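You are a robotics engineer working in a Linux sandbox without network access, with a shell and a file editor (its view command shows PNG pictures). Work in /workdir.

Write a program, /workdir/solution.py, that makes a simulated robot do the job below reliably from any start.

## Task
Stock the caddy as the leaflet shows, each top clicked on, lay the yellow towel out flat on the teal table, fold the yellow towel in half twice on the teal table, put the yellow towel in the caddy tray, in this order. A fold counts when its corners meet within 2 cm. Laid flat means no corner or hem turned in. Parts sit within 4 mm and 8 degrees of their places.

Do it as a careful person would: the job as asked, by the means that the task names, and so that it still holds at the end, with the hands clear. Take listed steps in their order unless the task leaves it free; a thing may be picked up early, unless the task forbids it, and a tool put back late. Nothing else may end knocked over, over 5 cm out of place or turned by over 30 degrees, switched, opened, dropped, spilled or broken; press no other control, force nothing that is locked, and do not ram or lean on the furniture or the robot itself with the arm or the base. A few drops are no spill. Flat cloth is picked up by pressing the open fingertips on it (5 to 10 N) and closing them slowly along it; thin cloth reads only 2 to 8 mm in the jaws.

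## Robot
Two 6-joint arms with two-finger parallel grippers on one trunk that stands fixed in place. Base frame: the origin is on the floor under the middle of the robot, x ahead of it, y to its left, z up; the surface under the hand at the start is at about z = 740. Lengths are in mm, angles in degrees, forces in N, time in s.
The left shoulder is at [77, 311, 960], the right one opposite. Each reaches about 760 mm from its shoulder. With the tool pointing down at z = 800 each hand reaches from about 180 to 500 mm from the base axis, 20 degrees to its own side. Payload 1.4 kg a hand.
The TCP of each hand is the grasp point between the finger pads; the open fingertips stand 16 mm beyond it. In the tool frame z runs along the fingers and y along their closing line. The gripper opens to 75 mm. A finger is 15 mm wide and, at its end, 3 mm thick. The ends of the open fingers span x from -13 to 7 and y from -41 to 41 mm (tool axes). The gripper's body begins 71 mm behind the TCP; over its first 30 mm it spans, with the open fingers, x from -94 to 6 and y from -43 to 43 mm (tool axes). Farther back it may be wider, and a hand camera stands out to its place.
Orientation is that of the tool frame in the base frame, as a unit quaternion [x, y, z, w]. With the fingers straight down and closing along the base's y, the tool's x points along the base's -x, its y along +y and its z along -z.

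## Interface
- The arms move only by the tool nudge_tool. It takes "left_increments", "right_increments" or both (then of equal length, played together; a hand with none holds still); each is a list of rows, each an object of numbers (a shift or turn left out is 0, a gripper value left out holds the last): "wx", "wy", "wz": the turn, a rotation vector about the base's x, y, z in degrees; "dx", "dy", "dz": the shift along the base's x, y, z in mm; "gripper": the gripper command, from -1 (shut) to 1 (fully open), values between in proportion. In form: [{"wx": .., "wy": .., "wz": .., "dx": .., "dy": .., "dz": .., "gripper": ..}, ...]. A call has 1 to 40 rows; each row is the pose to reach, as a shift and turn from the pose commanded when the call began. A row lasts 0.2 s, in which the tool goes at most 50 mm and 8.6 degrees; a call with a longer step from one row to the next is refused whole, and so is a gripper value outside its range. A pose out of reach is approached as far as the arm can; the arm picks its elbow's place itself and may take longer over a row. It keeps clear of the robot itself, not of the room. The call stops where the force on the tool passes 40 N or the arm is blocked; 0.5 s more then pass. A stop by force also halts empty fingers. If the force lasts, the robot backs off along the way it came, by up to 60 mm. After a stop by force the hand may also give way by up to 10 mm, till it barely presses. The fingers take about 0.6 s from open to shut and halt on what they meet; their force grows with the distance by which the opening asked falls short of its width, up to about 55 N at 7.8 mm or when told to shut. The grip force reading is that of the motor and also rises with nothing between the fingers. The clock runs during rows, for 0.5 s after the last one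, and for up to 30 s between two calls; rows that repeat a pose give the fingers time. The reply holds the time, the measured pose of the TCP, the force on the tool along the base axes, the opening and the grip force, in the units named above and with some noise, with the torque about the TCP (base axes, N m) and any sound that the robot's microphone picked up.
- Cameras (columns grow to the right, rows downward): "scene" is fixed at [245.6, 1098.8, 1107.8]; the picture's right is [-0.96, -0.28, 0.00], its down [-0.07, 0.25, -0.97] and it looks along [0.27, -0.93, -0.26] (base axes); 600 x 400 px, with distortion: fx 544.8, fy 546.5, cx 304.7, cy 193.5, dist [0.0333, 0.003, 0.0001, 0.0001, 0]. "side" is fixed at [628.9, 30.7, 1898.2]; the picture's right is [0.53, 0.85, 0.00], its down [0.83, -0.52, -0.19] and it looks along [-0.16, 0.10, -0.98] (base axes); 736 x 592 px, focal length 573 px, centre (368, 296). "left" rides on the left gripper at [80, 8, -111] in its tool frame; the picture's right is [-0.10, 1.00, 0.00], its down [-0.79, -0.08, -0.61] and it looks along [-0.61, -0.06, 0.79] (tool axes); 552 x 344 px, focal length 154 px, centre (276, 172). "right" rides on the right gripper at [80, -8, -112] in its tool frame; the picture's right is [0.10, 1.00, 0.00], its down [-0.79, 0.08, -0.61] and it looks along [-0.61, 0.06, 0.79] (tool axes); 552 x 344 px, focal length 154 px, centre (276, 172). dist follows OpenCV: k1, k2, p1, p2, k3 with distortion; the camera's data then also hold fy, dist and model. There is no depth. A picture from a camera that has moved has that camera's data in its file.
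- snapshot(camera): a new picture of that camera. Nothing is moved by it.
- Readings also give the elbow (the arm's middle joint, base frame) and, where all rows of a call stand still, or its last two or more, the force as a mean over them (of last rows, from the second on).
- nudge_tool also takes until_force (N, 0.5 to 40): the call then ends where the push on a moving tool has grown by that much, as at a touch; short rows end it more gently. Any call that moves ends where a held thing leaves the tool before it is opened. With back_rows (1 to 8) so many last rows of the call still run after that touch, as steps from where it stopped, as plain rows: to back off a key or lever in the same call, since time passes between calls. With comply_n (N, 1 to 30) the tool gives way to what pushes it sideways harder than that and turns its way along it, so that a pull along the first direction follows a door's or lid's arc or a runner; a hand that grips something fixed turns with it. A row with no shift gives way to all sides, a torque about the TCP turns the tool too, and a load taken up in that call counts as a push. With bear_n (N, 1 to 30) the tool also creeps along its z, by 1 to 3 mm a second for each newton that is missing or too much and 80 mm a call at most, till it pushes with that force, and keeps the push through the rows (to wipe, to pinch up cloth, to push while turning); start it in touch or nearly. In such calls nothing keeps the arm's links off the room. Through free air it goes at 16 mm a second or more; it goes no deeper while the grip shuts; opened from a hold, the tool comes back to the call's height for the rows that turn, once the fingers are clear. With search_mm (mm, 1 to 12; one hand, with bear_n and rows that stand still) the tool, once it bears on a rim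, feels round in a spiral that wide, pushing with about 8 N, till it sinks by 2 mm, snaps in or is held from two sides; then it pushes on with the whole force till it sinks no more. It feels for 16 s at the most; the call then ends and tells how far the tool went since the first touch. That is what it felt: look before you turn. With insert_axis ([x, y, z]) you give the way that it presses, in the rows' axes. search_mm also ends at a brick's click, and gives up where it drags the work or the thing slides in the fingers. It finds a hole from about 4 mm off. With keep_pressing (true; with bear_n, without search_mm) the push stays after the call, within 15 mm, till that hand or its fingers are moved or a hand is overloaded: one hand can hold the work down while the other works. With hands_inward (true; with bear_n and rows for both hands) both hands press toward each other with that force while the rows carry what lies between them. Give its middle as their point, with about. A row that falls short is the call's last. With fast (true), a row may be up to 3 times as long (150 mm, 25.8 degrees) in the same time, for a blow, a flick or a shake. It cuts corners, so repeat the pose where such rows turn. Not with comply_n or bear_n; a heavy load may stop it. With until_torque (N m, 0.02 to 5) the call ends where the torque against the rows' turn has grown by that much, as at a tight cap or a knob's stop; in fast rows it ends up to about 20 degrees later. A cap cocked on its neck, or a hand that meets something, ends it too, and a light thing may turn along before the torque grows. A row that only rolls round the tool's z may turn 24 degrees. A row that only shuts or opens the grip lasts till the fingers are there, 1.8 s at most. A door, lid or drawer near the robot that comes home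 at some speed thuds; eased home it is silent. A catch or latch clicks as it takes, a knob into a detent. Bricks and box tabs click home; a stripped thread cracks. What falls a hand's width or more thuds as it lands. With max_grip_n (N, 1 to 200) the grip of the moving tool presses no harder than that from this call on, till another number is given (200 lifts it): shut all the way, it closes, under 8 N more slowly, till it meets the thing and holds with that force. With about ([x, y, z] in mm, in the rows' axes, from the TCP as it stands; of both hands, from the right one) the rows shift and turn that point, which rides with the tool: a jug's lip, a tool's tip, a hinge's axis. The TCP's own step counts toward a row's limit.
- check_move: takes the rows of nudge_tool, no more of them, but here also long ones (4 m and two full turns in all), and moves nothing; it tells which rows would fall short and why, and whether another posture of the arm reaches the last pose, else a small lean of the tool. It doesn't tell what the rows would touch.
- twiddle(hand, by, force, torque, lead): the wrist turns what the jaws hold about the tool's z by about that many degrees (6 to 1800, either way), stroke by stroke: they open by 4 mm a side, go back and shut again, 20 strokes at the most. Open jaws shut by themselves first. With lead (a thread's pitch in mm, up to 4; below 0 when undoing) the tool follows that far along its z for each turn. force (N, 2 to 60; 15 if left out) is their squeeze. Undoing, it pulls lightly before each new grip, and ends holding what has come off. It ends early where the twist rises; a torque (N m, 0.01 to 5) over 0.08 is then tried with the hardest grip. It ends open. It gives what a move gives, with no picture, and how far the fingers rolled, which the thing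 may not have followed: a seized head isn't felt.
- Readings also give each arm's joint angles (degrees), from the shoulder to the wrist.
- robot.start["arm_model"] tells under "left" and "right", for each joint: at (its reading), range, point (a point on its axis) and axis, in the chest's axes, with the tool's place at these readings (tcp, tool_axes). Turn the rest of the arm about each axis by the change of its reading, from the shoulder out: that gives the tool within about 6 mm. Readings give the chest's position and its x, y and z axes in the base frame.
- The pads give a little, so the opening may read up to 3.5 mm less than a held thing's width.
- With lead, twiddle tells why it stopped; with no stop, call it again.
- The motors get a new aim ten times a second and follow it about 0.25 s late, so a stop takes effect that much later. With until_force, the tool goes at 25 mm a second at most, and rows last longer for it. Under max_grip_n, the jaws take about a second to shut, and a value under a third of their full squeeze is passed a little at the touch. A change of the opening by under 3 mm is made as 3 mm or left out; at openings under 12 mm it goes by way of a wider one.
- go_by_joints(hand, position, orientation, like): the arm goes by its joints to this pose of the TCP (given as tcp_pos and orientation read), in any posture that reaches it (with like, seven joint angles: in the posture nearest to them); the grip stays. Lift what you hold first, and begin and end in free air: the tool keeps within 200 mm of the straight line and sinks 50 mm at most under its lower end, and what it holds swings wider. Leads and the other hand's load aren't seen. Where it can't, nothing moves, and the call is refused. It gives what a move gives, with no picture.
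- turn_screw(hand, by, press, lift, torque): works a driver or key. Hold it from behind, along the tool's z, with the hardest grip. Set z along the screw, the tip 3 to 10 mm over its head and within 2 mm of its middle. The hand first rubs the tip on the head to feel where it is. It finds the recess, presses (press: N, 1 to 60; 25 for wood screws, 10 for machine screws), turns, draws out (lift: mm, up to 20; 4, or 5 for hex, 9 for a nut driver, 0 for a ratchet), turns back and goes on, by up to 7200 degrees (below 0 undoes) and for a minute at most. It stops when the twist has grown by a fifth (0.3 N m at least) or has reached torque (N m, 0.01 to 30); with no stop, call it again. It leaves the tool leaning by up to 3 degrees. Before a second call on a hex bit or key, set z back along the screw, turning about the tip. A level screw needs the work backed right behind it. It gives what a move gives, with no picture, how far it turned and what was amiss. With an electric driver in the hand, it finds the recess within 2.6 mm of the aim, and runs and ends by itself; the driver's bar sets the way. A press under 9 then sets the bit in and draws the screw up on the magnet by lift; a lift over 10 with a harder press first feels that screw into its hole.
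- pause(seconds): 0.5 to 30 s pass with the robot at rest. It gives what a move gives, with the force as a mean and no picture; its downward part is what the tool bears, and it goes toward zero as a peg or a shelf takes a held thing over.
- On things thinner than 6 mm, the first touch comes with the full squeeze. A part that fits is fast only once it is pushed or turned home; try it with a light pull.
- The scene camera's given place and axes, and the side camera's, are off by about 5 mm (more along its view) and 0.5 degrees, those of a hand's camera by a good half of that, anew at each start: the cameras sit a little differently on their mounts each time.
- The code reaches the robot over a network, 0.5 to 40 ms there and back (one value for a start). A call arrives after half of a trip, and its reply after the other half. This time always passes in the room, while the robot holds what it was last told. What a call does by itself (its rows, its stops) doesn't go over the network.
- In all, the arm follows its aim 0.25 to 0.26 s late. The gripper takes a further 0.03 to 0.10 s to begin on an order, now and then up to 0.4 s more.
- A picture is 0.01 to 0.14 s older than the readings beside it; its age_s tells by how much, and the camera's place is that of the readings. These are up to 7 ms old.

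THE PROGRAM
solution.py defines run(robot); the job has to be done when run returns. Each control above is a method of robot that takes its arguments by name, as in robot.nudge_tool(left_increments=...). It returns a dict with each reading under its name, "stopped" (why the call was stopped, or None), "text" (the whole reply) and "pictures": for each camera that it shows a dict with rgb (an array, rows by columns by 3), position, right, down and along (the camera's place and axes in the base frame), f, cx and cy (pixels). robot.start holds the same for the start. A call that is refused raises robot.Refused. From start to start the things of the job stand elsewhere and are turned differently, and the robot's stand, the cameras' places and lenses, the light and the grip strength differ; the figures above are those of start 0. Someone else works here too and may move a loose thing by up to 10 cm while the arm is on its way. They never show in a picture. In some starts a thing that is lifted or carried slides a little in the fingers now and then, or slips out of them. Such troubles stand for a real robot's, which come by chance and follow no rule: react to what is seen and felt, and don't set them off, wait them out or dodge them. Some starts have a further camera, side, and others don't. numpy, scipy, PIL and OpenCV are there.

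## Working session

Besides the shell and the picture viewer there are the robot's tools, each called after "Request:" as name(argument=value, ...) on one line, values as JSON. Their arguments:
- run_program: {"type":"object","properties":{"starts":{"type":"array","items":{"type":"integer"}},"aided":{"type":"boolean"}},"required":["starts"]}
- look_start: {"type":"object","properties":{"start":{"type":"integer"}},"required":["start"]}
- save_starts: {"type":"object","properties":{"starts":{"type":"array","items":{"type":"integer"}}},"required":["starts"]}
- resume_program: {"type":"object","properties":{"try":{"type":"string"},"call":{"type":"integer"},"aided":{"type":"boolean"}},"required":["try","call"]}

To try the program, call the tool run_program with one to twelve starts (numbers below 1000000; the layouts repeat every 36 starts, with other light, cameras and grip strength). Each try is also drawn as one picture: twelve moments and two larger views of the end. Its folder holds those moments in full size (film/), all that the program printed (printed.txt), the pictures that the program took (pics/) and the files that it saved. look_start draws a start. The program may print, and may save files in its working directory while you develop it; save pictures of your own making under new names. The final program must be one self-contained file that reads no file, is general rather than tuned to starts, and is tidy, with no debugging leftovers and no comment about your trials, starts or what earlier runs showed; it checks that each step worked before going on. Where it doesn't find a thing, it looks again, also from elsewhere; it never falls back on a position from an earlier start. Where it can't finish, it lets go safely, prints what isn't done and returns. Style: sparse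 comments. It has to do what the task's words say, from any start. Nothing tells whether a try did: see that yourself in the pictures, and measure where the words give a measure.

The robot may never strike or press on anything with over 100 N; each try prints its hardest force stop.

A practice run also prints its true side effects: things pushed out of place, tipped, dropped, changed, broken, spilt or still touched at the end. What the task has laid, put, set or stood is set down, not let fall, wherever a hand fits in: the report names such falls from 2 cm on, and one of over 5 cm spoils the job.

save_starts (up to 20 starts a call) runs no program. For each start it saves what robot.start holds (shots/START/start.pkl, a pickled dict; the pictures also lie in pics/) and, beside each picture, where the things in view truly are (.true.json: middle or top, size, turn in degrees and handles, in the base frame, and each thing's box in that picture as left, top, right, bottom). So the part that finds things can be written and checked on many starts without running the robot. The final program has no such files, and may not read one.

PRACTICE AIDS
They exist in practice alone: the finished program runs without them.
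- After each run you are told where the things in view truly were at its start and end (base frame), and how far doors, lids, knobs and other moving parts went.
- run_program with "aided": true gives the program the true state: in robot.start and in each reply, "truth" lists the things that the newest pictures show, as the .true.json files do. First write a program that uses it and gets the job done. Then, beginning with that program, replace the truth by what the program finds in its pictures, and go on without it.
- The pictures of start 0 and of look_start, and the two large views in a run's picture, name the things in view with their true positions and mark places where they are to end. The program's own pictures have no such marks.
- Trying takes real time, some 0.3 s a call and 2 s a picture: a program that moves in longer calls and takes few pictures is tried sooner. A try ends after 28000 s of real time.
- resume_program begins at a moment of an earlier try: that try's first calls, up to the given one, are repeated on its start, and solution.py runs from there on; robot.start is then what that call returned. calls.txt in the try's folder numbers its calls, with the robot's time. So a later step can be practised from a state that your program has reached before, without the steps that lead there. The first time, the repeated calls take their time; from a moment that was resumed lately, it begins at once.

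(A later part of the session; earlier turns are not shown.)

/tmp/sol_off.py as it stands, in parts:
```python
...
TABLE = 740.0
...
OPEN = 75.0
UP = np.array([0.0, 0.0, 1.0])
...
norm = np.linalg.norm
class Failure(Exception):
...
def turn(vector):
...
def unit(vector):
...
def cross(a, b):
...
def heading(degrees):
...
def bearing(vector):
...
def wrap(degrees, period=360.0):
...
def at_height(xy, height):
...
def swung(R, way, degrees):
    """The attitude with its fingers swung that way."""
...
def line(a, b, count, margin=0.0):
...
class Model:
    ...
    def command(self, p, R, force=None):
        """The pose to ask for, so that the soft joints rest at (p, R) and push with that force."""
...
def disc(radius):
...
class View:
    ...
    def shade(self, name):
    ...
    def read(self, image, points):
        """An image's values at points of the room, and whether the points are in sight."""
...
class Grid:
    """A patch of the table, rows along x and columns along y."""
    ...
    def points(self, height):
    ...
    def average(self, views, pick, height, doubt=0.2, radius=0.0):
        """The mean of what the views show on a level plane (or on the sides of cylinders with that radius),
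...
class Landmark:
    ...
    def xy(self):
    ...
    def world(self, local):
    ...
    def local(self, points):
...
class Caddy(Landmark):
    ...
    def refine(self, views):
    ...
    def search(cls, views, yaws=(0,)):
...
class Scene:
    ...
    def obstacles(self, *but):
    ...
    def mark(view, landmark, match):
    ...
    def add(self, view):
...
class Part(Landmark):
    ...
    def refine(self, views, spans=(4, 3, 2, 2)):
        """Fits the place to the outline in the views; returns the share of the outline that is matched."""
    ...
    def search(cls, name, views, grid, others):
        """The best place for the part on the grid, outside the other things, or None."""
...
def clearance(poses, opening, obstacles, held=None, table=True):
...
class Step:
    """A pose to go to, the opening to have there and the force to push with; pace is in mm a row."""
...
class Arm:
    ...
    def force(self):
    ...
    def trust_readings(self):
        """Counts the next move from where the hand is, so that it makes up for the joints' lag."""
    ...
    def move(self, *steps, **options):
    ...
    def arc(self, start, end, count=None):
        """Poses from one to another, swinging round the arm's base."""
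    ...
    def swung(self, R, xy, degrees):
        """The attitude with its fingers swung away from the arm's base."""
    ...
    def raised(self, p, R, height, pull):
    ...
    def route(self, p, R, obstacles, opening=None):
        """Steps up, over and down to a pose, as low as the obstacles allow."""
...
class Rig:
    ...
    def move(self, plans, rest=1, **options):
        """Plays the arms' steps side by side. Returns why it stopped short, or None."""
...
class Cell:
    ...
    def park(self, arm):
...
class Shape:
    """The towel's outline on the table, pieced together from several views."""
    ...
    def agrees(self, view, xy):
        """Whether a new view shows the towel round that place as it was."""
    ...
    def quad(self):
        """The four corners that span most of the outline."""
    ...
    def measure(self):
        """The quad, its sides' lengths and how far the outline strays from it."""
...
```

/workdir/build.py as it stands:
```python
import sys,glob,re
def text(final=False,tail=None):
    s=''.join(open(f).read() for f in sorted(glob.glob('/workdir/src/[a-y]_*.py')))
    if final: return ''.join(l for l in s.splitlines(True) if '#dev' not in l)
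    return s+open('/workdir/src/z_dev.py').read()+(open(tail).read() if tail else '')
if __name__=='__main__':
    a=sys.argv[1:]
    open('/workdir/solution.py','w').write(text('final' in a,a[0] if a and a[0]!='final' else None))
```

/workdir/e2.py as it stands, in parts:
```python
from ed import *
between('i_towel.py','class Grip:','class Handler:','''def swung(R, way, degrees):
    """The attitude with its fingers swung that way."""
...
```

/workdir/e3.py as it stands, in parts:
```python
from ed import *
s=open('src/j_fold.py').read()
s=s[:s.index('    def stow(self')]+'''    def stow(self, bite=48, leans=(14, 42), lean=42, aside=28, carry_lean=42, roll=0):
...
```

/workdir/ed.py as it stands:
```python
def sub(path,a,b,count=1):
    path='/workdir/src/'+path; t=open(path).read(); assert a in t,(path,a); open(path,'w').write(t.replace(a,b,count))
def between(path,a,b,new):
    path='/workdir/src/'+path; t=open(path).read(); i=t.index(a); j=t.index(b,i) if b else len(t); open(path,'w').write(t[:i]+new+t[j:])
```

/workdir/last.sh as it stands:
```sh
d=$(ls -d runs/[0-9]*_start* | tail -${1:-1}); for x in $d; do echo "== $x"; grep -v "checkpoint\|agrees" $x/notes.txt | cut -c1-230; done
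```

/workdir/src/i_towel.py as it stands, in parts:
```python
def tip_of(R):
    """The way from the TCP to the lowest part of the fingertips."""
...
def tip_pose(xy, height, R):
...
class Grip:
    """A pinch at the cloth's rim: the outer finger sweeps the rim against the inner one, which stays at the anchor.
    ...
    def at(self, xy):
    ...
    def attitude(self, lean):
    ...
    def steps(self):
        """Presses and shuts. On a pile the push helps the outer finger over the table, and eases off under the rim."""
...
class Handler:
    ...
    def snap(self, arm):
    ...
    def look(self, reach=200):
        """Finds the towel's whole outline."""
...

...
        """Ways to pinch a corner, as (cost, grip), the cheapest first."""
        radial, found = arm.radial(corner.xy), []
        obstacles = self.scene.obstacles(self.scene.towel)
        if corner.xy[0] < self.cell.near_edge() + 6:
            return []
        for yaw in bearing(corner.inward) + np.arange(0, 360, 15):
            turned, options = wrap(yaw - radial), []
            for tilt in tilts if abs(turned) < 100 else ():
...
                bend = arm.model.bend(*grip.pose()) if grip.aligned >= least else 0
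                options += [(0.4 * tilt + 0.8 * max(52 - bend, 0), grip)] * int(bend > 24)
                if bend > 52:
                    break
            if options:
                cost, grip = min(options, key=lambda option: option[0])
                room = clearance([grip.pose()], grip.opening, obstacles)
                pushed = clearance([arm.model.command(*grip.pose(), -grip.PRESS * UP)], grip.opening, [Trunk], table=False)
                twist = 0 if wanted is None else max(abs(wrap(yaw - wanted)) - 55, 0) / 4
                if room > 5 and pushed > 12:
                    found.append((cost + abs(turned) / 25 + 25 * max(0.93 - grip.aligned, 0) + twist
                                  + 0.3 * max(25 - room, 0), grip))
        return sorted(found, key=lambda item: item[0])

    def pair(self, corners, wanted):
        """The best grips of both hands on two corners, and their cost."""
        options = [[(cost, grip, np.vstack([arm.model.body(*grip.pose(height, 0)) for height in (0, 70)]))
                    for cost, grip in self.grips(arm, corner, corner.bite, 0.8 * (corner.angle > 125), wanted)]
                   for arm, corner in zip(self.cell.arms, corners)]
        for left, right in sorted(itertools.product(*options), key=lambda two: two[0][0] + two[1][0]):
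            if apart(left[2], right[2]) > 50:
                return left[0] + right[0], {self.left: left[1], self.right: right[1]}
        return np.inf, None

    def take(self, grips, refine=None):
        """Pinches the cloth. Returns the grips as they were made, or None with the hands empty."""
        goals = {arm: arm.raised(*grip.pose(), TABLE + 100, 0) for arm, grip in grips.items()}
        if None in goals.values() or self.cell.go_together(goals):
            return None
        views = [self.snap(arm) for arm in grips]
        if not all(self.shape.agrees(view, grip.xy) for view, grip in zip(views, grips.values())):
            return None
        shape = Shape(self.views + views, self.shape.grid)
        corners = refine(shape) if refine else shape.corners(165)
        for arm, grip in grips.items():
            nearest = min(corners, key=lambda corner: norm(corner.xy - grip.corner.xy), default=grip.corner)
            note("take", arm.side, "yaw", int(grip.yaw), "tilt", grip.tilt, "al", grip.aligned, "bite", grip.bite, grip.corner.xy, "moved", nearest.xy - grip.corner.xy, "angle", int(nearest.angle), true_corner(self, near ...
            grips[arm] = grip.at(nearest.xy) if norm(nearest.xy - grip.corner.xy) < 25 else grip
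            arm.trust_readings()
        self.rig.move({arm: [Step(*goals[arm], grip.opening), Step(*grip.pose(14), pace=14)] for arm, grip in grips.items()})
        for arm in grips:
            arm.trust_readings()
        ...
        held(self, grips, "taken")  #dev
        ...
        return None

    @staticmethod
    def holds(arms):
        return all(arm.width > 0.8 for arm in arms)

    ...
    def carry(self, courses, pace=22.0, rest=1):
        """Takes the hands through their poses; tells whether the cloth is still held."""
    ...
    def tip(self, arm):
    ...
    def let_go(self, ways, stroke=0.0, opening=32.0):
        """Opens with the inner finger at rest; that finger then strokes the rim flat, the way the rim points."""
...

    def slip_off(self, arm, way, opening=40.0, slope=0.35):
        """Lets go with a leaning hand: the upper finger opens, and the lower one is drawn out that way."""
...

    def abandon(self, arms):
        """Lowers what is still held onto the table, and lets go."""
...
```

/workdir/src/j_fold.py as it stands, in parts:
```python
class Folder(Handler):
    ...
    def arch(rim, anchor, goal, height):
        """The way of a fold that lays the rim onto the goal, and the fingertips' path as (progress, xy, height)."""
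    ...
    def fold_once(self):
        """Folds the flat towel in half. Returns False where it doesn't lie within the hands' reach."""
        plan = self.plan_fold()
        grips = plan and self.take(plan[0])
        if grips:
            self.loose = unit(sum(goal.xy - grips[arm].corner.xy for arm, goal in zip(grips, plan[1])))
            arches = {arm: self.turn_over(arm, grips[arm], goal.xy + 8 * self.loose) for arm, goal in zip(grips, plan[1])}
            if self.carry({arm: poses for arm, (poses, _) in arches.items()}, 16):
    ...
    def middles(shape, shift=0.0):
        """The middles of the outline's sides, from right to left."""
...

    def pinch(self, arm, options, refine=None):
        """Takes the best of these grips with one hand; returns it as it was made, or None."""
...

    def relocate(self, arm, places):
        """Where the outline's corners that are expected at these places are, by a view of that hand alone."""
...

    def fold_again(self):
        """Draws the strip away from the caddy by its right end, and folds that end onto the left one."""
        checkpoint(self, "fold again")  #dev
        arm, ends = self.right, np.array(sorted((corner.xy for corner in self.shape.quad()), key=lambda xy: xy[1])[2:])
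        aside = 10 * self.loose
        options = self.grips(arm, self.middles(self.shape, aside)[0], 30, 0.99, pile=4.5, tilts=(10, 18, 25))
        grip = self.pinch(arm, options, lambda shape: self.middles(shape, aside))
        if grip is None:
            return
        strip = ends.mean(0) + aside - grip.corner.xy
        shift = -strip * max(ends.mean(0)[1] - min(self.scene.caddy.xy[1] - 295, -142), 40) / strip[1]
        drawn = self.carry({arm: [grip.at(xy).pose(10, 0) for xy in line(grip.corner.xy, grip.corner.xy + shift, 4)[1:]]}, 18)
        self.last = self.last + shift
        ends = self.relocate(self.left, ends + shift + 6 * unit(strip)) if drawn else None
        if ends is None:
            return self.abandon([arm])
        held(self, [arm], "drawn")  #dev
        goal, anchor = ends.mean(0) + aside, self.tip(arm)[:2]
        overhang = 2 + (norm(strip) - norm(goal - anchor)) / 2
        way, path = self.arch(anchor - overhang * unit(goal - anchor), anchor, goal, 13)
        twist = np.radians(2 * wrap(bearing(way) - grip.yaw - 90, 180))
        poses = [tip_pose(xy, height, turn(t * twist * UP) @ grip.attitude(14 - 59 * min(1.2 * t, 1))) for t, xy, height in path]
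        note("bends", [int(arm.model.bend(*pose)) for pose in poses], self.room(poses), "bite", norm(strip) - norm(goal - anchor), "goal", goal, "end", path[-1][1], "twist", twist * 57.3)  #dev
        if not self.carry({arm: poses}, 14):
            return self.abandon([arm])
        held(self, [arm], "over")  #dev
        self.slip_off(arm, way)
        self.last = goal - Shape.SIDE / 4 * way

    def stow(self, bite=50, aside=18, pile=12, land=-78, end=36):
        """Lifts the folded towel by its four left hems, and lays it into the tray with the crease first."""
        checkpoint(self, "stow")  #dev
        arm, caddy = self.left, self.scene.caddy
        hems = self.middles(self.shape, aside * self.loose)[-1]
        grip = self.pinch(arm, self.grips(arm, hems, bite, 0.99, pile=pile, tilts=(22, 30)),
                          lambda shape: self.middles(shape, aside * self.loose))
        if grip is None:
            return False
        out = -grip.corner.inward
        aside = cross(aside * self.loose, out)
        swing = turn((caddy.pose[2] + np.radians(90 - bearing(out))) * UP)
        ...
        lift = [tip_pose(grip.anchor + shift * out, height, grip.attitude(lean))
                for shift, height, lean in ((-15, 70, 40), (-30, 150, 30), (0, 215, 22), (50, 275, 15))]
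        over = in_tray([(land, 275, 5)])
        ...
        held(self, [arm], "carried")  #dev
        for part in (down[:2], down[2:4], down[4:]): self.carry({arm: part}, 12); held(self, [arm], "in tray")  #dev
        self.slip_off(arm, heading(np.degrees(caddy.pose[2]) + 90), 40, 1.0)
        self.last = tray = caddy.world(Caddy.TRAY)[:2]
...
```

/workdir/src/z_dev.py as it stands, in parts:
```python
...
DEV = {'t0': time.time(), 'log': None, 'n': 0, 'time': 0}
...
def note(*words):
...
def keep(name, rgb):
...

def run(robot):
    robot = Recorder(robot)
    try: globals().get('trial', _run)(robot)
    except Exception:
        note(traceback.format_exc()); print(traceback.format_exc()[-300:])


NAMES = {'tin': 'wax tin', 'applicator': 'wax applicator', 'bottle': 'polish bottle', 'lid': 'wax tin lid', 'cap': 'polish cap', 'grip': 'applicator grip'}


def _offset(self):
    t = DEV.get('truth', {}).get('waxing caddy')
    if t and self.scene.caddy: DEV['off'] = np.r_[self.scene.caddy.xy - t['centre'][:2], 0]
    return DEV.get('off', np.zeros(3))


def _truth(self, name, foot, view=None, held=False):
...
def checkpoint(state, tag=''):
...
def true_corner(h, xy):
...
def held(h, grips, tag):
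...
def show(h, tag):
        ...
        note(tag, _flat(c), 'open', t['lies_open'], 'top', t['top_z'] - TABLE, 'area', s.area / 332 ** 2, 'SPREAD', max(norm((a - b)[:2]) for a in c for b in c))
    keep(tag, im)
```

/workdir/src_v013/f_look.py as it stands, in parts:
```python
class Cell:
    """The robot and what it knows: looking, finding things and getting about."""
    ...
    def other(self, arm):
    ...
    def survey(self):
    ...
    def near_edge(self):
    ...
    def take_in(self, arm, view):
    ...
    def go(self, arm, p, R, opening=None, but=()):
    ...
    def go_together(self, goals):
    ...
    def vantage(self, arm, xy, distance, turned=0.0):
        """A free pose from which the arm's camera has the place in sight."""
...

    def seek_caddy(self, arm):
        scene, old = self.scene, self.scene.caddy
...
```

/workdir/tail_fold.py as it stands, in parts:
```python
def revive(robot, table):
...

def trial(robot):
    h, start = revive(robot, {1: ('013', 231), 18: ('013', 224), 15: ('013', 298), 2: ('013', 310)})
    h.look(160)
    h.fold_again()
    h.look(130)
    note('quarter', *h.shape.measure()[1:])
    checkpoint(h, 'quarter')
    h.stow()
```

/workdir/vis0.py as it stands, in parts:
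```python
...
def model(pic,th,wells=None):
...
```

View /workdir/v/a.png

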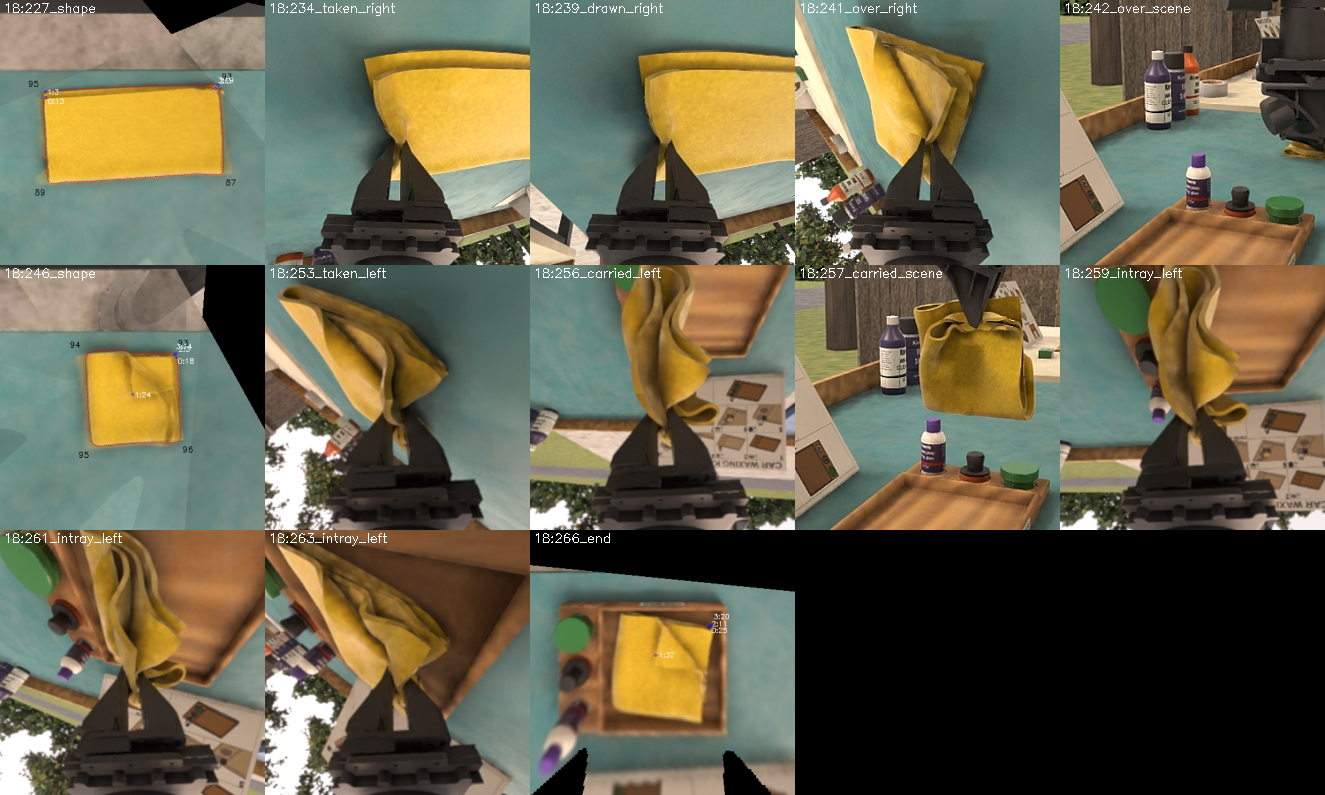

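```bash
cd /workdir; python3 - <<'E'
t=open('/workdir/tail_fold.py').read()
t=t[:t.index("def trial")]+'''def trial(robot):
    h, start = revive(robot, {1: ('013', 231), 18: ('013', 224), 15: ('013', 298), 2: ('013', 310)})
    arm = h.right
    for k, off in enumerate((28, 42, 56)):
        h.look(160)
        aside = off * h.loose
        ends = np.array(sorted((corner.xy for corner in h.shape.quad()), key=lambda xy: xy[1])[2:])
        grip = h.pinch(arm, h.grips(arm, h.middles(h.shape, aside)[0], 30, 0.99, pile=4.5, tilts=(10, 18, 25)), lambda shape: h.middles(shape, aside))
        strip = ends.mean(0) + aside - grip.corner.xy
        shift = -strip * max(ends.mean(0)[1] + 142, 0) / strip[1]
        if k == 0: h.carry({arm: [grip.at(xy).pose(10, 0) for xy in line(grip.corner.xy, grip.corner.xy + shift, 4)[1:]]}, 25)
        else: shift *= 0
        h.last = h.last + shift
        goal, anchor = ends.mean(0) + aside + shift, h.tip(arm)[:2]
        way, path = h.arch(anchor - 17 * unit(goal - anchor), anchor, goal, 13)
        poses = [tip_pose(xy, height, grip.attitude(14 - 59 * min(1.2 * t, 1))) for t, xy, height in path]
        h.carry({arm: poses[:2]}, 16); held(h, [arm], 'a%d' % off)
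        h.carry({arm: poses[2:4]}, 16); held(h, [arm], 'b%d' % off)
        h.carry({arm: poses[4:]}, 16); held(h, [arm], 'c%d' % off)
        pose = at_height((400, 110), 190), attitude(-40, 25)
        h.left.move(*h.left.route(*pose, h.scene.obstacles())); keep('side%d' % off, h.left.snap().rgb); h.cell.park(h.left)
        if k == 2: break
        h.carry({arm: poses[-2::-1] + [tip_pose(anchor - 10 * way, 10, grip.attitude(35))]}, 20)
        h.slip_off(arm, -way)
    h.slip_off(arm, way)
    h.last = goal - 80 * way
    h.look(130)
'''
open('/workdir/tail_x.py','w').write(t)
E
python3 build.py tail_x.py; python3 -c "import solution"
```

```text
(no output)
```

Request:
resume_program(try="013_start18", call=224, aided=true)

```text
start 18: the program ran to its end; ended at 481 s after 73 calls; force stops 0; side effects: none; picture: runs/024_start18/film.png
truly, at the start (base frame, mm): wax tin middle [435.0, 205.0, 760.0], turned -82.0 degrees; wax applicator middle [298.0, 147.0, 759.0], turned 13.0 degrees; polish bottle middle [538.0, 116.0, 789.0], turned 142.0 degrees; wax tin lid middle [652.0, 163.0, 746.0], turned 30.0 degrees; polish cap middle [451.0, 68.0, 750.0], turned -2.0 degrees; applicator grip middle [426.0, 126.0, 754.0], turned 81.0 degrees; yellow towel middle [474.0, -172.0, 759.0], its own corners [[467.0, -170.0, 742.0], [414.0, -322.0, 743.0], [565.0, -242.0, 748.0], [512.0, -24.0, 743.0]], 39% lying open; teal table top [591.0, 100.0, 740.0], turned -90.0 degrees; caddy tray top [420.0, 440.0, 748.0], turned -90.0 degrees; waxing caddy middle [420.0, 405.0, 755.0], turned -90.0 degrees
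truly, at the end (base frame, mm): wax tin middle [348.0, 292.0, 768.0], turned -99.0 degrees; wax applicator middle [420.0, 292.0, 767.0], turned 45.0 degrees; polish bottle middle [492.0, 291.0, 797.0], turned 163.0 degrees; wax tin lid middle [348.0, 292.0, 784.0], turned 103.0 degrees; polish cap middle [492.0, 291.0, 842.0], turned 30.0 degrees; applicator grip middle [420.0, 292.0, 790.0], turned 106.0 degrees; yellow towel middle [356.0, -265.0, 751.0], its own corners [[313.0, -150.0, 767.0], [256.0, -336.0, 745.0], [274.0, -161.0, 743.0], [280.0, -175.0, 758.0]], 35% lying open; teal table top [591.0, 100.0, 740.0], turned -90.0 degrees; caddy tray top [420.0, 440.0, 748.0], turned -90.0 degrees
```

```bash
cd /workdir; sh last.sh 1; python3 pics.py 6 225 '024_start18:*'
```

```text
== runs/024_start18
[227 329s 6r] shape (292 -251 13) (282 -252 3) (269 73 3) (275 69 19) open 0.52 top 21.00 area 0.52 SPREAD 325.26
[230 335s 16r] take right yaw 2 tilt 10 al 1.00 bite 30 [ 339.8 -251.8] moved [1.6 0.6] angle 178 true 0 at [-49.2   0.7  13. ]
[232 342s 38r] shut [(6.9, array([ 0.4, -3.3,  3.2]), np.float64(11.0))]
[234 344s 47r] taken [('right', 6.7, array([ 339., -223.,   12.]))] (297 -245 27) (298 -252 3) (269 72 3) (274 66 19)
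[237 350s 78r] a28 [('right', 4.6, array([ 343., -356.,   83.]))] (300 -358 109) (296 -366 99) (269 -144 3) (275 -150 19)
[239 352s 89r] b28 [('right', 4.4, array([ 341., -284.,  117.]))] (300 -260 135) (294 -291 133) (269 -144 3) (275 -150 19)
[241 355s 106r] c28 [('right', 4.1, array([ 335., -160.,   15.]))] (292 -133 23) (291 -154 37) (269 -138 3) (274 -143 18)
[252 383s 197r] shape (303 -478 10) (299 -474 3) (270 -152 3) (276 -160 19) open 0.50 top 23.00 area 0.50 SPREAD 327.67
[255 391s 210r] take right yaw 3 tilt 10 al 1.00 bite 30 [ 328.5 -481.2] moved [2.9 5.8] angle 178 true 0 at [-28.1  -2.1  10. ]
[257 398s 233r] shut [(4.1, array([ 3. , -6.2,  4. ]), np.float64(8.7))]
[259 400s 241r] taken [('right', 4.1, array([ 329., -446.,   11.]))] (310 -458 26) (306 -461 21) (270 -152 3) (275 -162 19)
[261 403s 254r] a42 [('right', 4.1, array([ 323., -358.,   82.]))] (301 -360 99) (300 -367 96) (270 -152 3) (275 -162 19)
[263 405s 263r] b42 [('right', 4.1, array([ 318., -286.,  117.]))] (295 -282 133) (292 -291 131) (270 -152 3) (275 -162 19)
[265 408s 279r] c42 [('right', 4.1, array([ 311., -162.,   15.]))] (287 -148 29) (284 -154 29) (268 -145 3) (274 -155 17)
[276 437s 365r] shape (306 -480 6) (302 -475 3) (268 -153 3) (273 -166 19) open 0.47 top 33.00 area 0.47 SPREAD 329.20
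[279 445s 377r] take right yaw 1 tilt 10 al 1.00 bite 30 [ 289.6 -486.4] moved [4.1 4.2] angle 178 true 1 at [8.4 7.7 3. ]
[281 452s 395r] shut [(4.8, array([ 3.2, -7.4,  2.3]), np.float64(8.0))]
[283 454s 405r] taken [('right', 4.6, array([ 294., -454.,   12.]))] (306 -456 15) (304 -455 11) (265 -158 3) (270 -171 19)
[285 456s 419r] a56 [('right', 3.9, array([ 294., -365.,   86.]))] (307 -364 90) (307 -475 8) (265 -158 3) (270 -171 19)
[287 458s 427r] b56 [('right', 3.9, array([ 294., -293.,  121.]))] (307 -290 126) (254 -365 7) (265 -158 3) (270 -171 19)
[289 461s 441r] c56 [('right', 3.9, array([ 295., -165.,   13.]))] (307 -159 17) (247 -331 6) (265 -157 3) (270 -168 17)
[297 480s 491r] shape (303 -145 27) (246 -331 5) (264 -156 3) (270 -170 18) open 0.35 top 41.00 area 0.36 SPREAD 194.54
```

View /workdir/v/a.png

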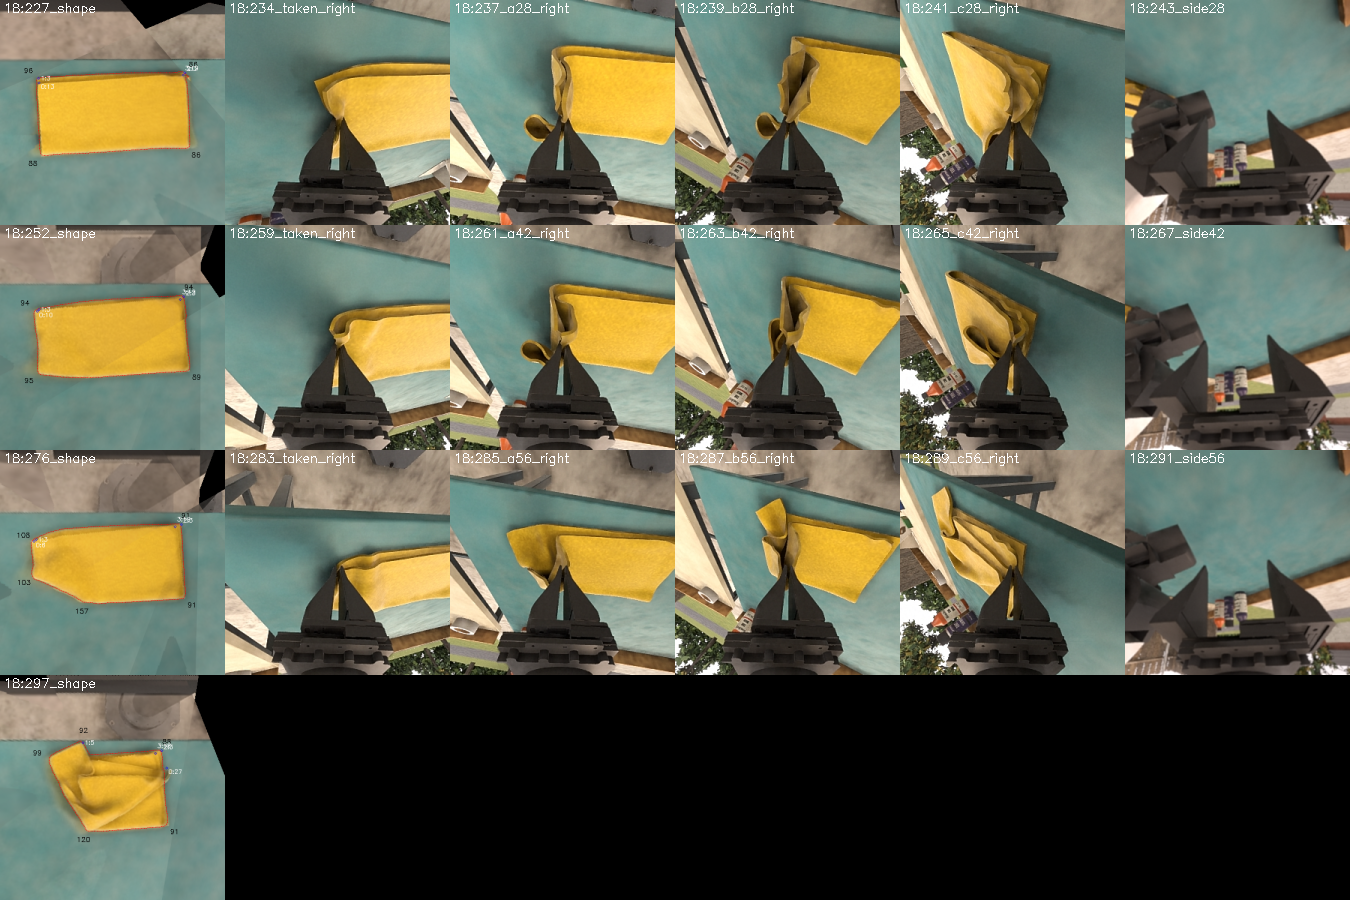

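```bash
cd /workdir; python3 - <<'E'
from ed import *
sub('j_fold.py','aside = 10 * self.loose','aside = 25 * self.loose')
sub('j_fold.py','aside)[0], 30, 0.99, pile=4.5','aside)[0], 44, 0.99, pile=4.5')
sub('j_fold.py','overhang = 2 + (norm(strip) - norm(goal - anchor)) / 2','overhang = 9 + (norm(strip) - norm(goal - anchor)) / 2')
sub('j_fold.py','''        if not self.carry({arm: poses}, 14):
''','''        self.carry({arm: poses[:4]}, 14); held(self, [arm], "apex"); poses = poses[4:]  #dev
        if not self.carry({arm: poses}, 14):
''')
sub('j_fold.py','''        for part in (down[:2], down[2:4], down[4:]): self.carry({arm: part}, 12); held(self, [arm], "in tray")  #dev
''','''        self.carry({arm: down}, 14)
        held(self, [arm], "in tray")  #dev
''')
sub('j_fold.py','((-15, 70, 40), (-30, 150, 30), (0, 215, 22), (50, 275, 15))','((-10, 70, 40), (-15, 150, 35), (20, 215, 30), (70, 275, 25))')
E
python3 build.py tail_fold.py; python3 -c "import solution"
```

```text
(no output)
```

Request:
resume_program(try="013_start18", call=224, aided=true)

```text
start 18: the program ran to its end; ended at 379 s after 25 calls; force stops 0; side effects: none; picture: runs/025_start18/film.png
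truly, at the start (base frame, mm): wax tin middle [435.0, 205.0, 760.0], turned -82.0 degrees; wax applicator middle [298.0, 147.0, 759.0], turned 13.0 degrees; polish bottle middle [538.0, 116.0, 789.0], turned 142.0 degrees; wax tin lid middle [652.0, 163.0, 746.0], turned 30.0 degrees; polish cap middle [451.0, 68.0, 750.0], turned -2.0 degrees; applicator grip middle [426.0, 126.0, 754.0], turned 81.0 degrees; yellow towel middle [474.0, -172.0, 759.0], its own corners [[467.0, -170.0, 742.0], [414.0, -322.0, 743.0], [565.0, -242.0, 748.0], [512.0, -24.0, 743.0]], 39% lying open; teal table top [591.0, 100.0, 740.0], turned -90.0 degrees; caddy tray top [420.0, 440.0, 748.0], turned -90.0 degrees; waxing caddy middle [420.0, 405.0, 755.0], turned -90.0 degrees
truly, at the end (base frame, mm): wax tin middle [348.0, 292.0, 768.0], turned -99.0 degrees; wax applicator middle [420.0, 292.0, 767.0], turned 45.0 degrees; polish bottle middle [492.0, 291.0, 797.0], turned 163.0 degrees; wax tin lid middle [348.0, 292.0, 784.0], turned 103.0 degrees; polish cap middle [492.0, 291.0, 842.0], turned 30.0 degrees; applicator grip middle [420.0, 292.0, 790.0], turned 106.0 degrees; yellow towel middle [350.0, -211.0, 752.0], its own corners [[269.0, -137.0, 760.0], [262.0, -154.0, 770.0], [264.0, -141.0, 743.0], [267.0, -144.0, 754.0]], 27% lying open; teal table top [591.0, 100.0, 740.0], turned -90.0 degrees; caddy tray top [420.0, 440.0, 748.0], turned -90.0 degrees
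```

```bash
cd /workdir; sh last.sh 1; python3 pics.py 6 225 '025_start18:*'
```

```text
== runs/025_start18
[227 329s 5r] shape (292 -251 13) (282 -252 3) (269 73 3) (275 69 19) open 0.52 top 21.00 area 0.52 SPREAD 325.26
[230 335s 16r] take right yaw 2 tilt 10 al 1.00 bite 44 [ 343.5 -251.5] moved [0.  0.1] angle 178 true 0 at [-51.3   0.9  13. ]
[232 342s 36r] shut [(7.6, array([ 2.6, -3. ,  3.4]), np.float64(11.9))]
[234 344s 46r] taken [('right', 7.6, array([ 342., -209.,   11.]))] (303 -235 30) (304 -247 14) (268 69 3) (274 63 19)
[238 356s 109r] relocated [[-28.4  -9.3]
 [-26.2   3.9]] ['true 2 at [3.4 4.5 3. ]', 'true 3 at [-159.6  -26.1   19. ]']
[239 356s 111r] drawn [('right', 7.6, array([ 350., -426.,   10.]))] (312 -452 29) (313 -463 13) (255 -147 3) (261 -153 19)
[239 356s 111r] bends [118, 125, 123, 122, 116, 105, 103] 18.09 bite 40.17 goal [ 311.3 -138.7] end [ 315.2 -167.6] twist 9.59
[241 360s 133r] apex [('right', 7.1, array([ 330., -283.,  107.]))] (283 -292 126) (280 -307 111) (255 -147 3) (261 -153 19)
[244 363s 156r] over [('right', 7.1, array([ 314., -170.,   15.]))] (269 -172 42) (267 -187 45) (254 -139 3) (259 -144 17)
[248 374s 187r] shape (259 -132 20) (252 -149 30) (254 -136 3) (257 -139 14) open 0.27 top 42.00 area 0.28 SPREAD 18.38
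[248 374s 187r] quarter [177.8 167.1 166.2 173.8] 6.52
```

View /workdir/v/a.png

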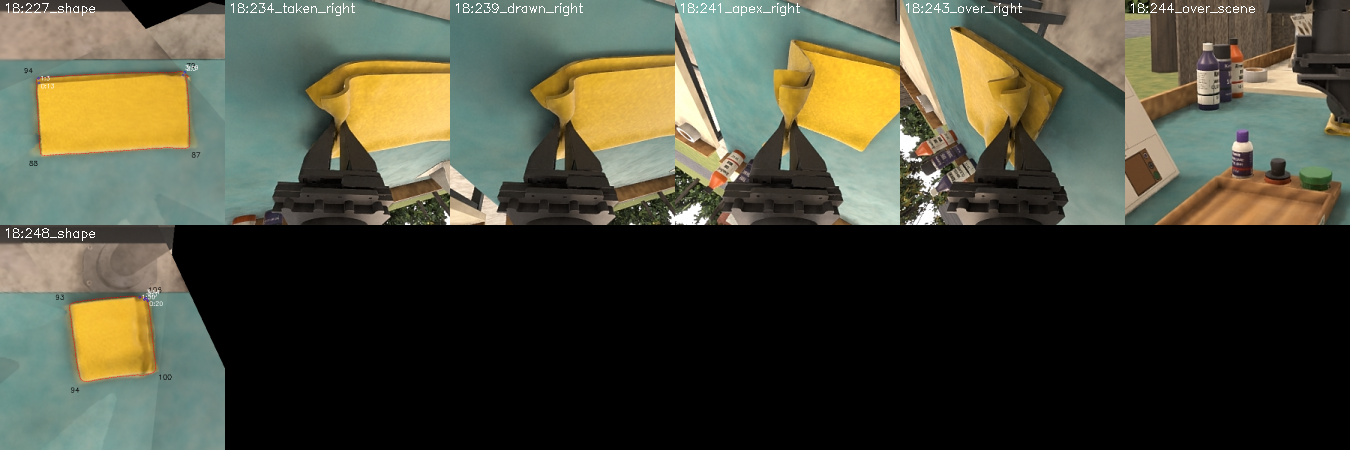

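```bash
cd /workdir; ls -d runs/0*_start* | sed 's/_start.*//' | uniq -c | tr '\n' ' '; echo; grep -H "LOST\|SLID" runs/0*_start*/notes.txt | cut -c1-150; grep -H "Not done" runs/0*_start*/printed.txt | cut -c1-120 | tail -30
```

```text
      1 runs/003       2 runs/004       3 runs/005       2 runs/006      12 runs/007       6 runs/008      12 runs/009      12 runs/010      10 runs/011       1 runs/012      12 runs/013       1 runs/014       1 runs/015       1 runs/016       1 runs/017       1 runs/018       1 runs/019       1 runs/020       1 runs/021       1 runs/022       1 runs/023       1 runs/024       1 runs/025 
runs/009_start108/notes.txt:[59 73s 132r] SLID cap 0.95 [ 0.3  0.1 -0.2 -0.2]
runs/009_start110/notes.txt:[156 198s 380r] LOST tin 0.00
runs/011_start107/notes.txt:[32 47s 80r] SLID bottle 0.94 [-0.9 -0.1 -1.4  2. ]
runs/011_start109/notes.txt:[96 117s 211r] SLID grip 0.96 [-0.4 -0.   0.6  0.1]
runs/011_start4/notes.txt:[158 200s 343r] SLID tin 0.87 [ 0.7 -0.6 -3.5  0.5]
runs/013_start0/notes.txt:[57 82s 165r] SLID cap 0.96 [-0.1 -0.1  0.2  0.2]
runs/013_start0/notes.txt:[119 160s 324r] SLID grip 0.69 [-0.8  0.3  0.4  0.5]
runs/013_start15/notes.txt:[136 190s 382r] SLID grip 0.67 [-0.3 -0.1  0.2 -0. ]
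runs/013_start2/notes.txt:[118 168s 310r] SLID grip 0.79 [-0.1 -0.  -0.  -0.3]
runs/013_start22/notes.txt:[32 50s 95r] LOST bottle 0.00
runs/013_start4/notes.txt:[62 92s 173r] SLID cap 0.87 [ 2.1  0.  -1.3  6.1]
runs/008_start3/printed.txt:Not done: the grip is not in its place
runs/009_start107/printed.txt:Not done: the bottle is out of reach
runs/009_start109/printed.txt:Not done: the bottle is out of reach
runs/011_start1/printed.txt:Not done: no free way for the right hand
runs/011_start102/printed.txt:Not done: the lid is not in its place
runs/011_start107/printed.txt:Not done: the towel does not lie flat
runs/011_start109/printed.txt:Not done: the towel does not lie flat
runs/011_start20/printed.txt:Not done: the towel does not lie flat
runs/011_start22/printed.txt:Not done: the towel does not lie flat
runs/011_start27/printed.txt:Not done: the towel does not lie flat
runs/011_start4/printed.txt:Not done: the towel does not lie flat
runs/013_start12/printed.txt:Not done: the towel does not lie flat
runs/013_start22/printed.txt:Not done: the bottle is not to be found
runs/013_start3/printed.txt:Not done: no free way for the left hand
runs/013_start5/printed.txt:Not done: the towel does not lie flat
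runs/013_start6/printed.txt:Not done: the towel does not lie flat
```

```bash
cd /workdir; python3 - <<'E'
from ed import *
# ---- grips: room is checked for every tilt
between('i_towel.py','    def grips(self','    def pair(','''    def grips(self, arm, corner, bite, least=0.0, wanted=None, pile=0.0, tilts=(0, 10, 18, 25, 31, 37, 43)):
        """Ways to pinch a corner, as (cost, grip), the cheapest first."""
        radial, found = arm.radial(corner.xy), []
        obstacles = self.scene.obstacles(self.scene.towel)
        if corner.xy[0] < self.cell.near_edge() + 6:
            return []
        for yaw in bearing(corner.inward) + np.arange(0, 360, 15):
            turned, options = wrap(yaw - radial), []
            for tilt in tilts if abs(turned) < 100 and Grip(corner, yaw, 0, bite).aligned >= least else ():
                grip = Grip(corner, radial + turned, tilt, bite, pile)
                bend = arm.model.bend(*grip.pose())
                room = bend > 24 and min(clearance([grip.pose()], grip.opening, obstacles), clearance(
                    [arm.model.command(*grip.pose(), -grip.PRESS * UP)], grip.opening, [Trunk], table=False) - 7)
                if room > 5:
                    options.append((0.4 * abs(tilt - tilts[0]) + 0.8 * max(52 - bend, 0) + 0.3 * max(25 - room, 0), grip))
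                    if bend > 52:
                        break
            if options:
                cost, grip = min(options, key=lambda option: option[0])
                twist = 0 if wanted is None else max(abs(wrap(yaw - wanted)) - 55, 0) / 4
                found.append((cost + abs(turned) / 25 + 25 * max(0.93 - grip.aligned, 0) + twist, grip))
        return sorted(found, key=lambda item: item[0])

''')
between('i_towel.py','    def take(self','    @staticmethod\n    def holds','''    def approach(self, grips, refine=None):
        """Brings the open fingers over the grips and looks again. Returns the grips as they are then, or None."""
        goals = {arm: arm.raised(*grip.pose(), TABLE + 100, 0) for arm, grip in grips.items()}
        if None in goals.values() or self.cell.go_together(goals):
            return None
        views = [self.snap(arm) for arm in grips]
        if not all(self.shape.agrees(view, grip.xy) for view, grip in zip(views, grips.values())):
            return None
        shape = Shape(self.views + views, self.shape.grid)
        corners = refine(shape) if refine else shape.corners(165)
        for arm, grip in grips.items():
            nearest = min(corners, key=lambda corner: norm(corner.xy - grip.corner.xy), default=grip.corner)
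            note("take", arm.side, "yaw", int(grip.yaw), "tilt", grip.tilt, "al", grip.aligned, "bite", grip.bite, grip.corner.xy, "moved", nearest.xy - grip.corner.xy, "angle", int(nearest.angle), true_corner(self, nearest.xy))  #dev
            grips[arm] = grip.at(nearest.xy) if norm(nearest.xy - grip.corner.xy) < 25 else grip
            arm.trust_readings()
        self.rig.move({arm: [Step(*goals[arm], grip.opening), Step(*grip.pose(14 + grip.pile), pace=14)]
                       for arm, grip in grips.items()})
        return grips

    def shut(self, grips):
        """Pinches the cloth and lifts it a little; tells whether it is held."""
        for arm in grips:
            arm.trust_readings()
        self.rig.move({arm: grip.steps() for arm, grip in grips.items()}, rest=2)
        note("shut", [(arm.width, arm.pose()[0] - grip.pose(0, 0)[0], arm.force[2]) for arm, grip in grips.items()])  #dev
        self.rig.move({arm: [Step(*grip.pose(0, 0), 0.0, rows=2), Step(*grip.pose(14, 0), pace=7)] for arm, grip in grips.items()})
        held(self, grips, "taken")  #dev
        if self.holds(grips):
            return True
        self.let_go({arm: -grip.corner.inward for arm, grip in grips.items()})
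        return False

    def take(self, grips, refine=None):
        """Returns the grips as they were made, or None with the hands empty."""
        grips = self.approach(grips, refine)
        return grips if grips and self.shut(grips) else None

    def take_one(self, arm, options, refine=None):
        self.cell.park(self.cell.other(arm))
        grips = options and self.take({arm: options[0][1]}, refine)
        return grips[arm] if grips else None

''')
between('j_fold.py','    def pinch(self','    def relocate','')
sub('j_fold.py','self.pinch(arm','self.take_one(arm',9)
sub('j_fold.py','goal.xy + 8 * self.loose)','goal.xy + 8 * self.loose + [0, 7])')
sub('j_fold.py','''        """Folds the flat towel in half. Returns False where it doesn't lie within the hands' reach."""''','''        """Folds the flat towel in half. Returns False where it doesn't lie within the hands' reach.

        The upper half is laid a little to the left, as it will be the inner one of the second fold.
        """''')
between('j_fold.py','    def fold_again(',None,'''    def fold_again(self):
        """Draws the strip away from the caddy by its right end, and folds that end onto the left one.

        The hand holds it nearer to the loose corners, which would else flop over; the crease is stiffer.
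        """
        checkpoint(self, "fold again")  #dev
        arm, aside = self.right, 25 * self.loose
        ends = np.array(sorted((corner.xy for corner in self.shape.quad()), key=lambda xy: xy[1])[2:])
        options = self.grips(arm, self.middles(self.shape, aside)[0], 44, 0.99, pile=4.5, tilts=(10, 18, 25, 0))
        grip = self.take_one(arm, options, lambda shape: self.middles(shape, aside))
        if grip is None:
            return
        strip = ends.mean(0) + aside - grip.corner.xy
        shift = -strip * max(ends.mean(0)[1] - min(self.scene.caddy.xy[1] - 295, -142), 30) / strip[1]
        pull = shift - 0.14 * norm(shift) * self.loose
        swing = wrap(bearing(strip + shift - pull) - bearing(strip))
        drawn = [tip_pose(grip.anchor + t * pull, 12, turn(np.radians(t * swing) * UP) @ grip.attitude(14)) for t in (0.3, 0.6, 1)]
        self.last = self.last + shift
        ends = self.relocate(self.left, ends + shift) if self.carry({arm: drawn}, 18) else None
        if ends is None:
            return self.abandon([arm])
        held(self, [arm], "drawn")  #dev
        goal, anchor = ends.mean(0) + aside, self.tip(arm)[:2]
        overhang = 7 + (norm(strip) - norm(goal - anchor)) / 2
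        way, path = self.arch(anchor - overhang * unit(goal - anchor), anchor, goal, 13)
        twist = 1.5 * wrap(bearing(way) - grip.yaw - swing - 90, 180)
        poses = [tip_pose(xy, height, turn(np.radians(swing + t * twist) * UP) @ grip.attitude(14 - 59 * min(1.2 * t, 1)))
                 for t, xy, height in path]
        note("bends", [int(arm.model.bend(*pose)) for pose in poses], self.room(poses), "bite", norm(strip) - norm(goal - anchor), "goal", goal, "end", path[-1][1], "swing", swing, "twist", twist)  #dev
        if not self.carry({arm: poses}, 14):
            return self.abandon([arm])
        held(self, [arm], "over")  #dev
        self.slip_off(arm, way)
        self.last = goal - aside - Shape.SIDE / 4 * way

    def stow(self):
        """Lifts the folded towel by its four left hems, and lays it into the tray with the crease first."""
        checkpoint(self, "stow")  #dev
        arm, aside = self.left, 18 * self.loose
        options = self.grips(arm, self.middles(self.shape, aside)[-1], 50, 0.96, pile=12, tilts=(22, 30, 12, 2))
        grip = self.take_one(arm, options, lambda shape: self.middles(shape, aside))
        if grip is None:
            return False
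        out = -grip.corner.inward

        def in_tray(*stations):
            caddy = self.scene.caddy
            R = attitude(np.degrees(caddy.pose[2]) + wrap(grip.yaw + 90 - bearing(out)), max(grip.tilt, 20))
            return [tip_pose(caddy.world(np.add(Caddy.TRAY, [cross(aside, out), y, 0])), height,
                             swung(R, -unit(R[:2, 1]), lean)) for y, height, lean in stations]

        lift = [tip_pose(grip.anchor + shift * out, height, grip.attitude(lean))
                for shift, height, lean in ((-10, 70, 40), (-15, 150, 35), (20, 215, 30), (70, 275, 25))]
        if not self.carry({arm: lift + arm.arc(lift[-1], *in_tray((-78, 275, 5)))}, 20, 3):
            return self.abandon([arm])
        self.cell.recheck_caddy(self.snap(arm))
        held(self, [arm], "carried")  #dev
        down = in_tray((-78, 275, 5), (-78, 215, 0), (-78, 145, 0), (-44, 134, 10), (-8, 112, 25), (14, 82, 38), (29, 48, 42), (36, 22, 42))
        note("bends", [int(arm.model.bend(*pose)) for pose in lift + down], [round(self.room([pose], 12)) for pose in down])  #dev
        self.carry({arm: down}, 14)
        held(self, [arm], "in tray")  #dev
        self.slip_off(arm, heading(np.degrees(self.scene.caddy.pose[2]) + 90), 1.0)
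        return self.is_stowed()

    def on_caddy(self):
        """The places on the caddy that the towel covers, counted from the tray's middle, and the area there."""
        caddy = self.scene.caddy
        tray = caddy.world(Caddy.TRAY)[:2]
        self.cell.park(self.right)
        self.views = []
        for shift, turned in (((-20, -10), 0), ((0, 30), -30)):
            pose = self.cell.vantage(self.left, tray + shift, 200, turned)
            if pose and not self.cell.go(self.left, *pose, OPEN):
                self.views.append(self.snap(self.left))
        grid = Grid(tray - 220, tray + 220, 3)
        yellow, seen = grid.average(self.views, lambda view: view.shade("yellow"), 30, 0.02)
        covered = cv2.morphologyEx(np.uint8((yellow > 0.5 * seen) & (seen > 0.5)), cv2.MORPH_OPEN, disc(2)) > 0
        self.last = tray; show(self, "end")  #dev
        return (caddy.local(grid.points(0)[covered]) - Caddy.TRAY)[:, :2], covered.sum() * grid.step ** 2

    def is_stowed(self):
        places, area = self.on_caddy()
        note("stowed?", area ** 0.5, np.percentile(places, [1, 99], axis=0).T if area else "")  #dev
        return 150 ** 2 < area < 195 ** 2 and np.percentile(np.abs(places).max(1), 98) < 116
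''')
sub('i_towel.py','''    def slip_off(self, arm, way, opening=40.0, slope=0.35):''','''    def slip_off(self, arm, way, slope=0.35, opening=40.0):''')
between('f_look.py','    def seek_caddy(self, arm):',None,'''    def recheck_caddy(self, view):
        """Finds the caddy in a view that doesn't show it where it was."""
        if all(mark[0] is not self.scene.caddy for mark in view.marks):
            note("caddy not marked")  #dev
            self.find_caddy([view])

    def find_caddy(self, views):
        scene, old = self.scene, self.scene.caddy
        caddy = Caddy.search(views, np.degrees(old.pose[2]) + np.arange(-30, 31, 3)) if views else None
        if caddy:
            caddy.filled, scene.caddy = old.filled, caddy
            caddy.refine(views)
            for part in scene.parts.values():
                if part.foot > 0:
                    part.pose[:2] = caddy.world(old.local(part.origin))[:2]
        return caddy

    def seek_caddy(self, arm):
        views = []
        for shift, turned in (((-30, -40), 0), ((-60, 60), -25), ((0, -140), 30)):
            pose = self.vantage(arm, self.scene.caddy.xy + shift, 240, turned)
            if pose:
                self.go(arm, *pose)
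                views.append(arm.snap())
        if not self.find_caddy(views):
            raise Failure("the caddy is not to be found")
        for view in views:
            self.take_in(arm, view)

    def withdraw(self):
        """Sets down what a hand still holds, and takes the hands clear."""
        for arm in self.arms:
            if arm.held or arm.asked < 20:
                p, R = arm.pose()
                arm.trust_readings()
                arm.move(Step(*tip_pose(p + tip_of(R), 0, R), pace=5), until_force=12)
                (p, R), arm.held = arm.pose(), None
                arm.move(Step(p, R, min(arm.width + 20, OPEN), rows=4), Step(p + 80 * UP, R, pace=15))
            self.park(arm)
''')
open('/workdir/src/y_main.py','w').write('''

def run(robot):
    cell, left = Cell(robot), ["stock the caddy", "lay the towel flat, fold it twice and put it in the tray"]
    try:
        cell.survey()
        for worker in (Stocker, Folder):
            worker(cell).run()
            left.pop(0)
    except (Failure, robot.Refused) as failure:
        print("Not done: %s (%s)." % ("; ".join(left), failure))
    try:
        cell.withdraw()
    except (Failure, robot.Refused) as failure:
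        print("The hands are not parked (%s)." % failure)
''')
sub('z_dev.py',"    keep(tag, im)\n","""    keep(tag, im)
    if c is not None and t['lies_open'] < 0.6 and s.measure()[2] < 25 or tag == 'end':
        with open('views_%04d.pkl' % DEV['n'], 'wb') as f: pickle.dump([(np.uint8(v.rgb), np.uint8(v.clear), v.p, v.R, v.focal, v.centre) for v in h.views] + [[k.xy for k in s.quad() or []], c], f)
""")
E
sed -n 1,30p src/j_fold.py
```

```text
class Folder(Handler):
    """Lays the towel flat, folds it twice and puts it in the tray."""

    def __init__(self, cell):
        super().__init__(cell)
        self.dropped, self.loose = np.zeros((0, 2)), heading(180)

    def run(self):
        folds = None
        for _ in range(12):
            checkpoint(self, "pass")  #dev
            self.look(200 if not folds else 160)
            if self.is_flat() and self.fold_once():
                folds = 1
            elif folds and self.is_folded(1):
                folds = 2
                self.fold_again()
            elif folds == 2 and self.is_folded(2):
                if self.stow():
                    return
            else:
                if folds: return  #dev
                folds = None
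                self.improve()
        raise Failure("the towel is not folded in the tray")

    def bounds(self):
        """How far left the towel may lie, and the x of its far hem when it is laid out."""
```

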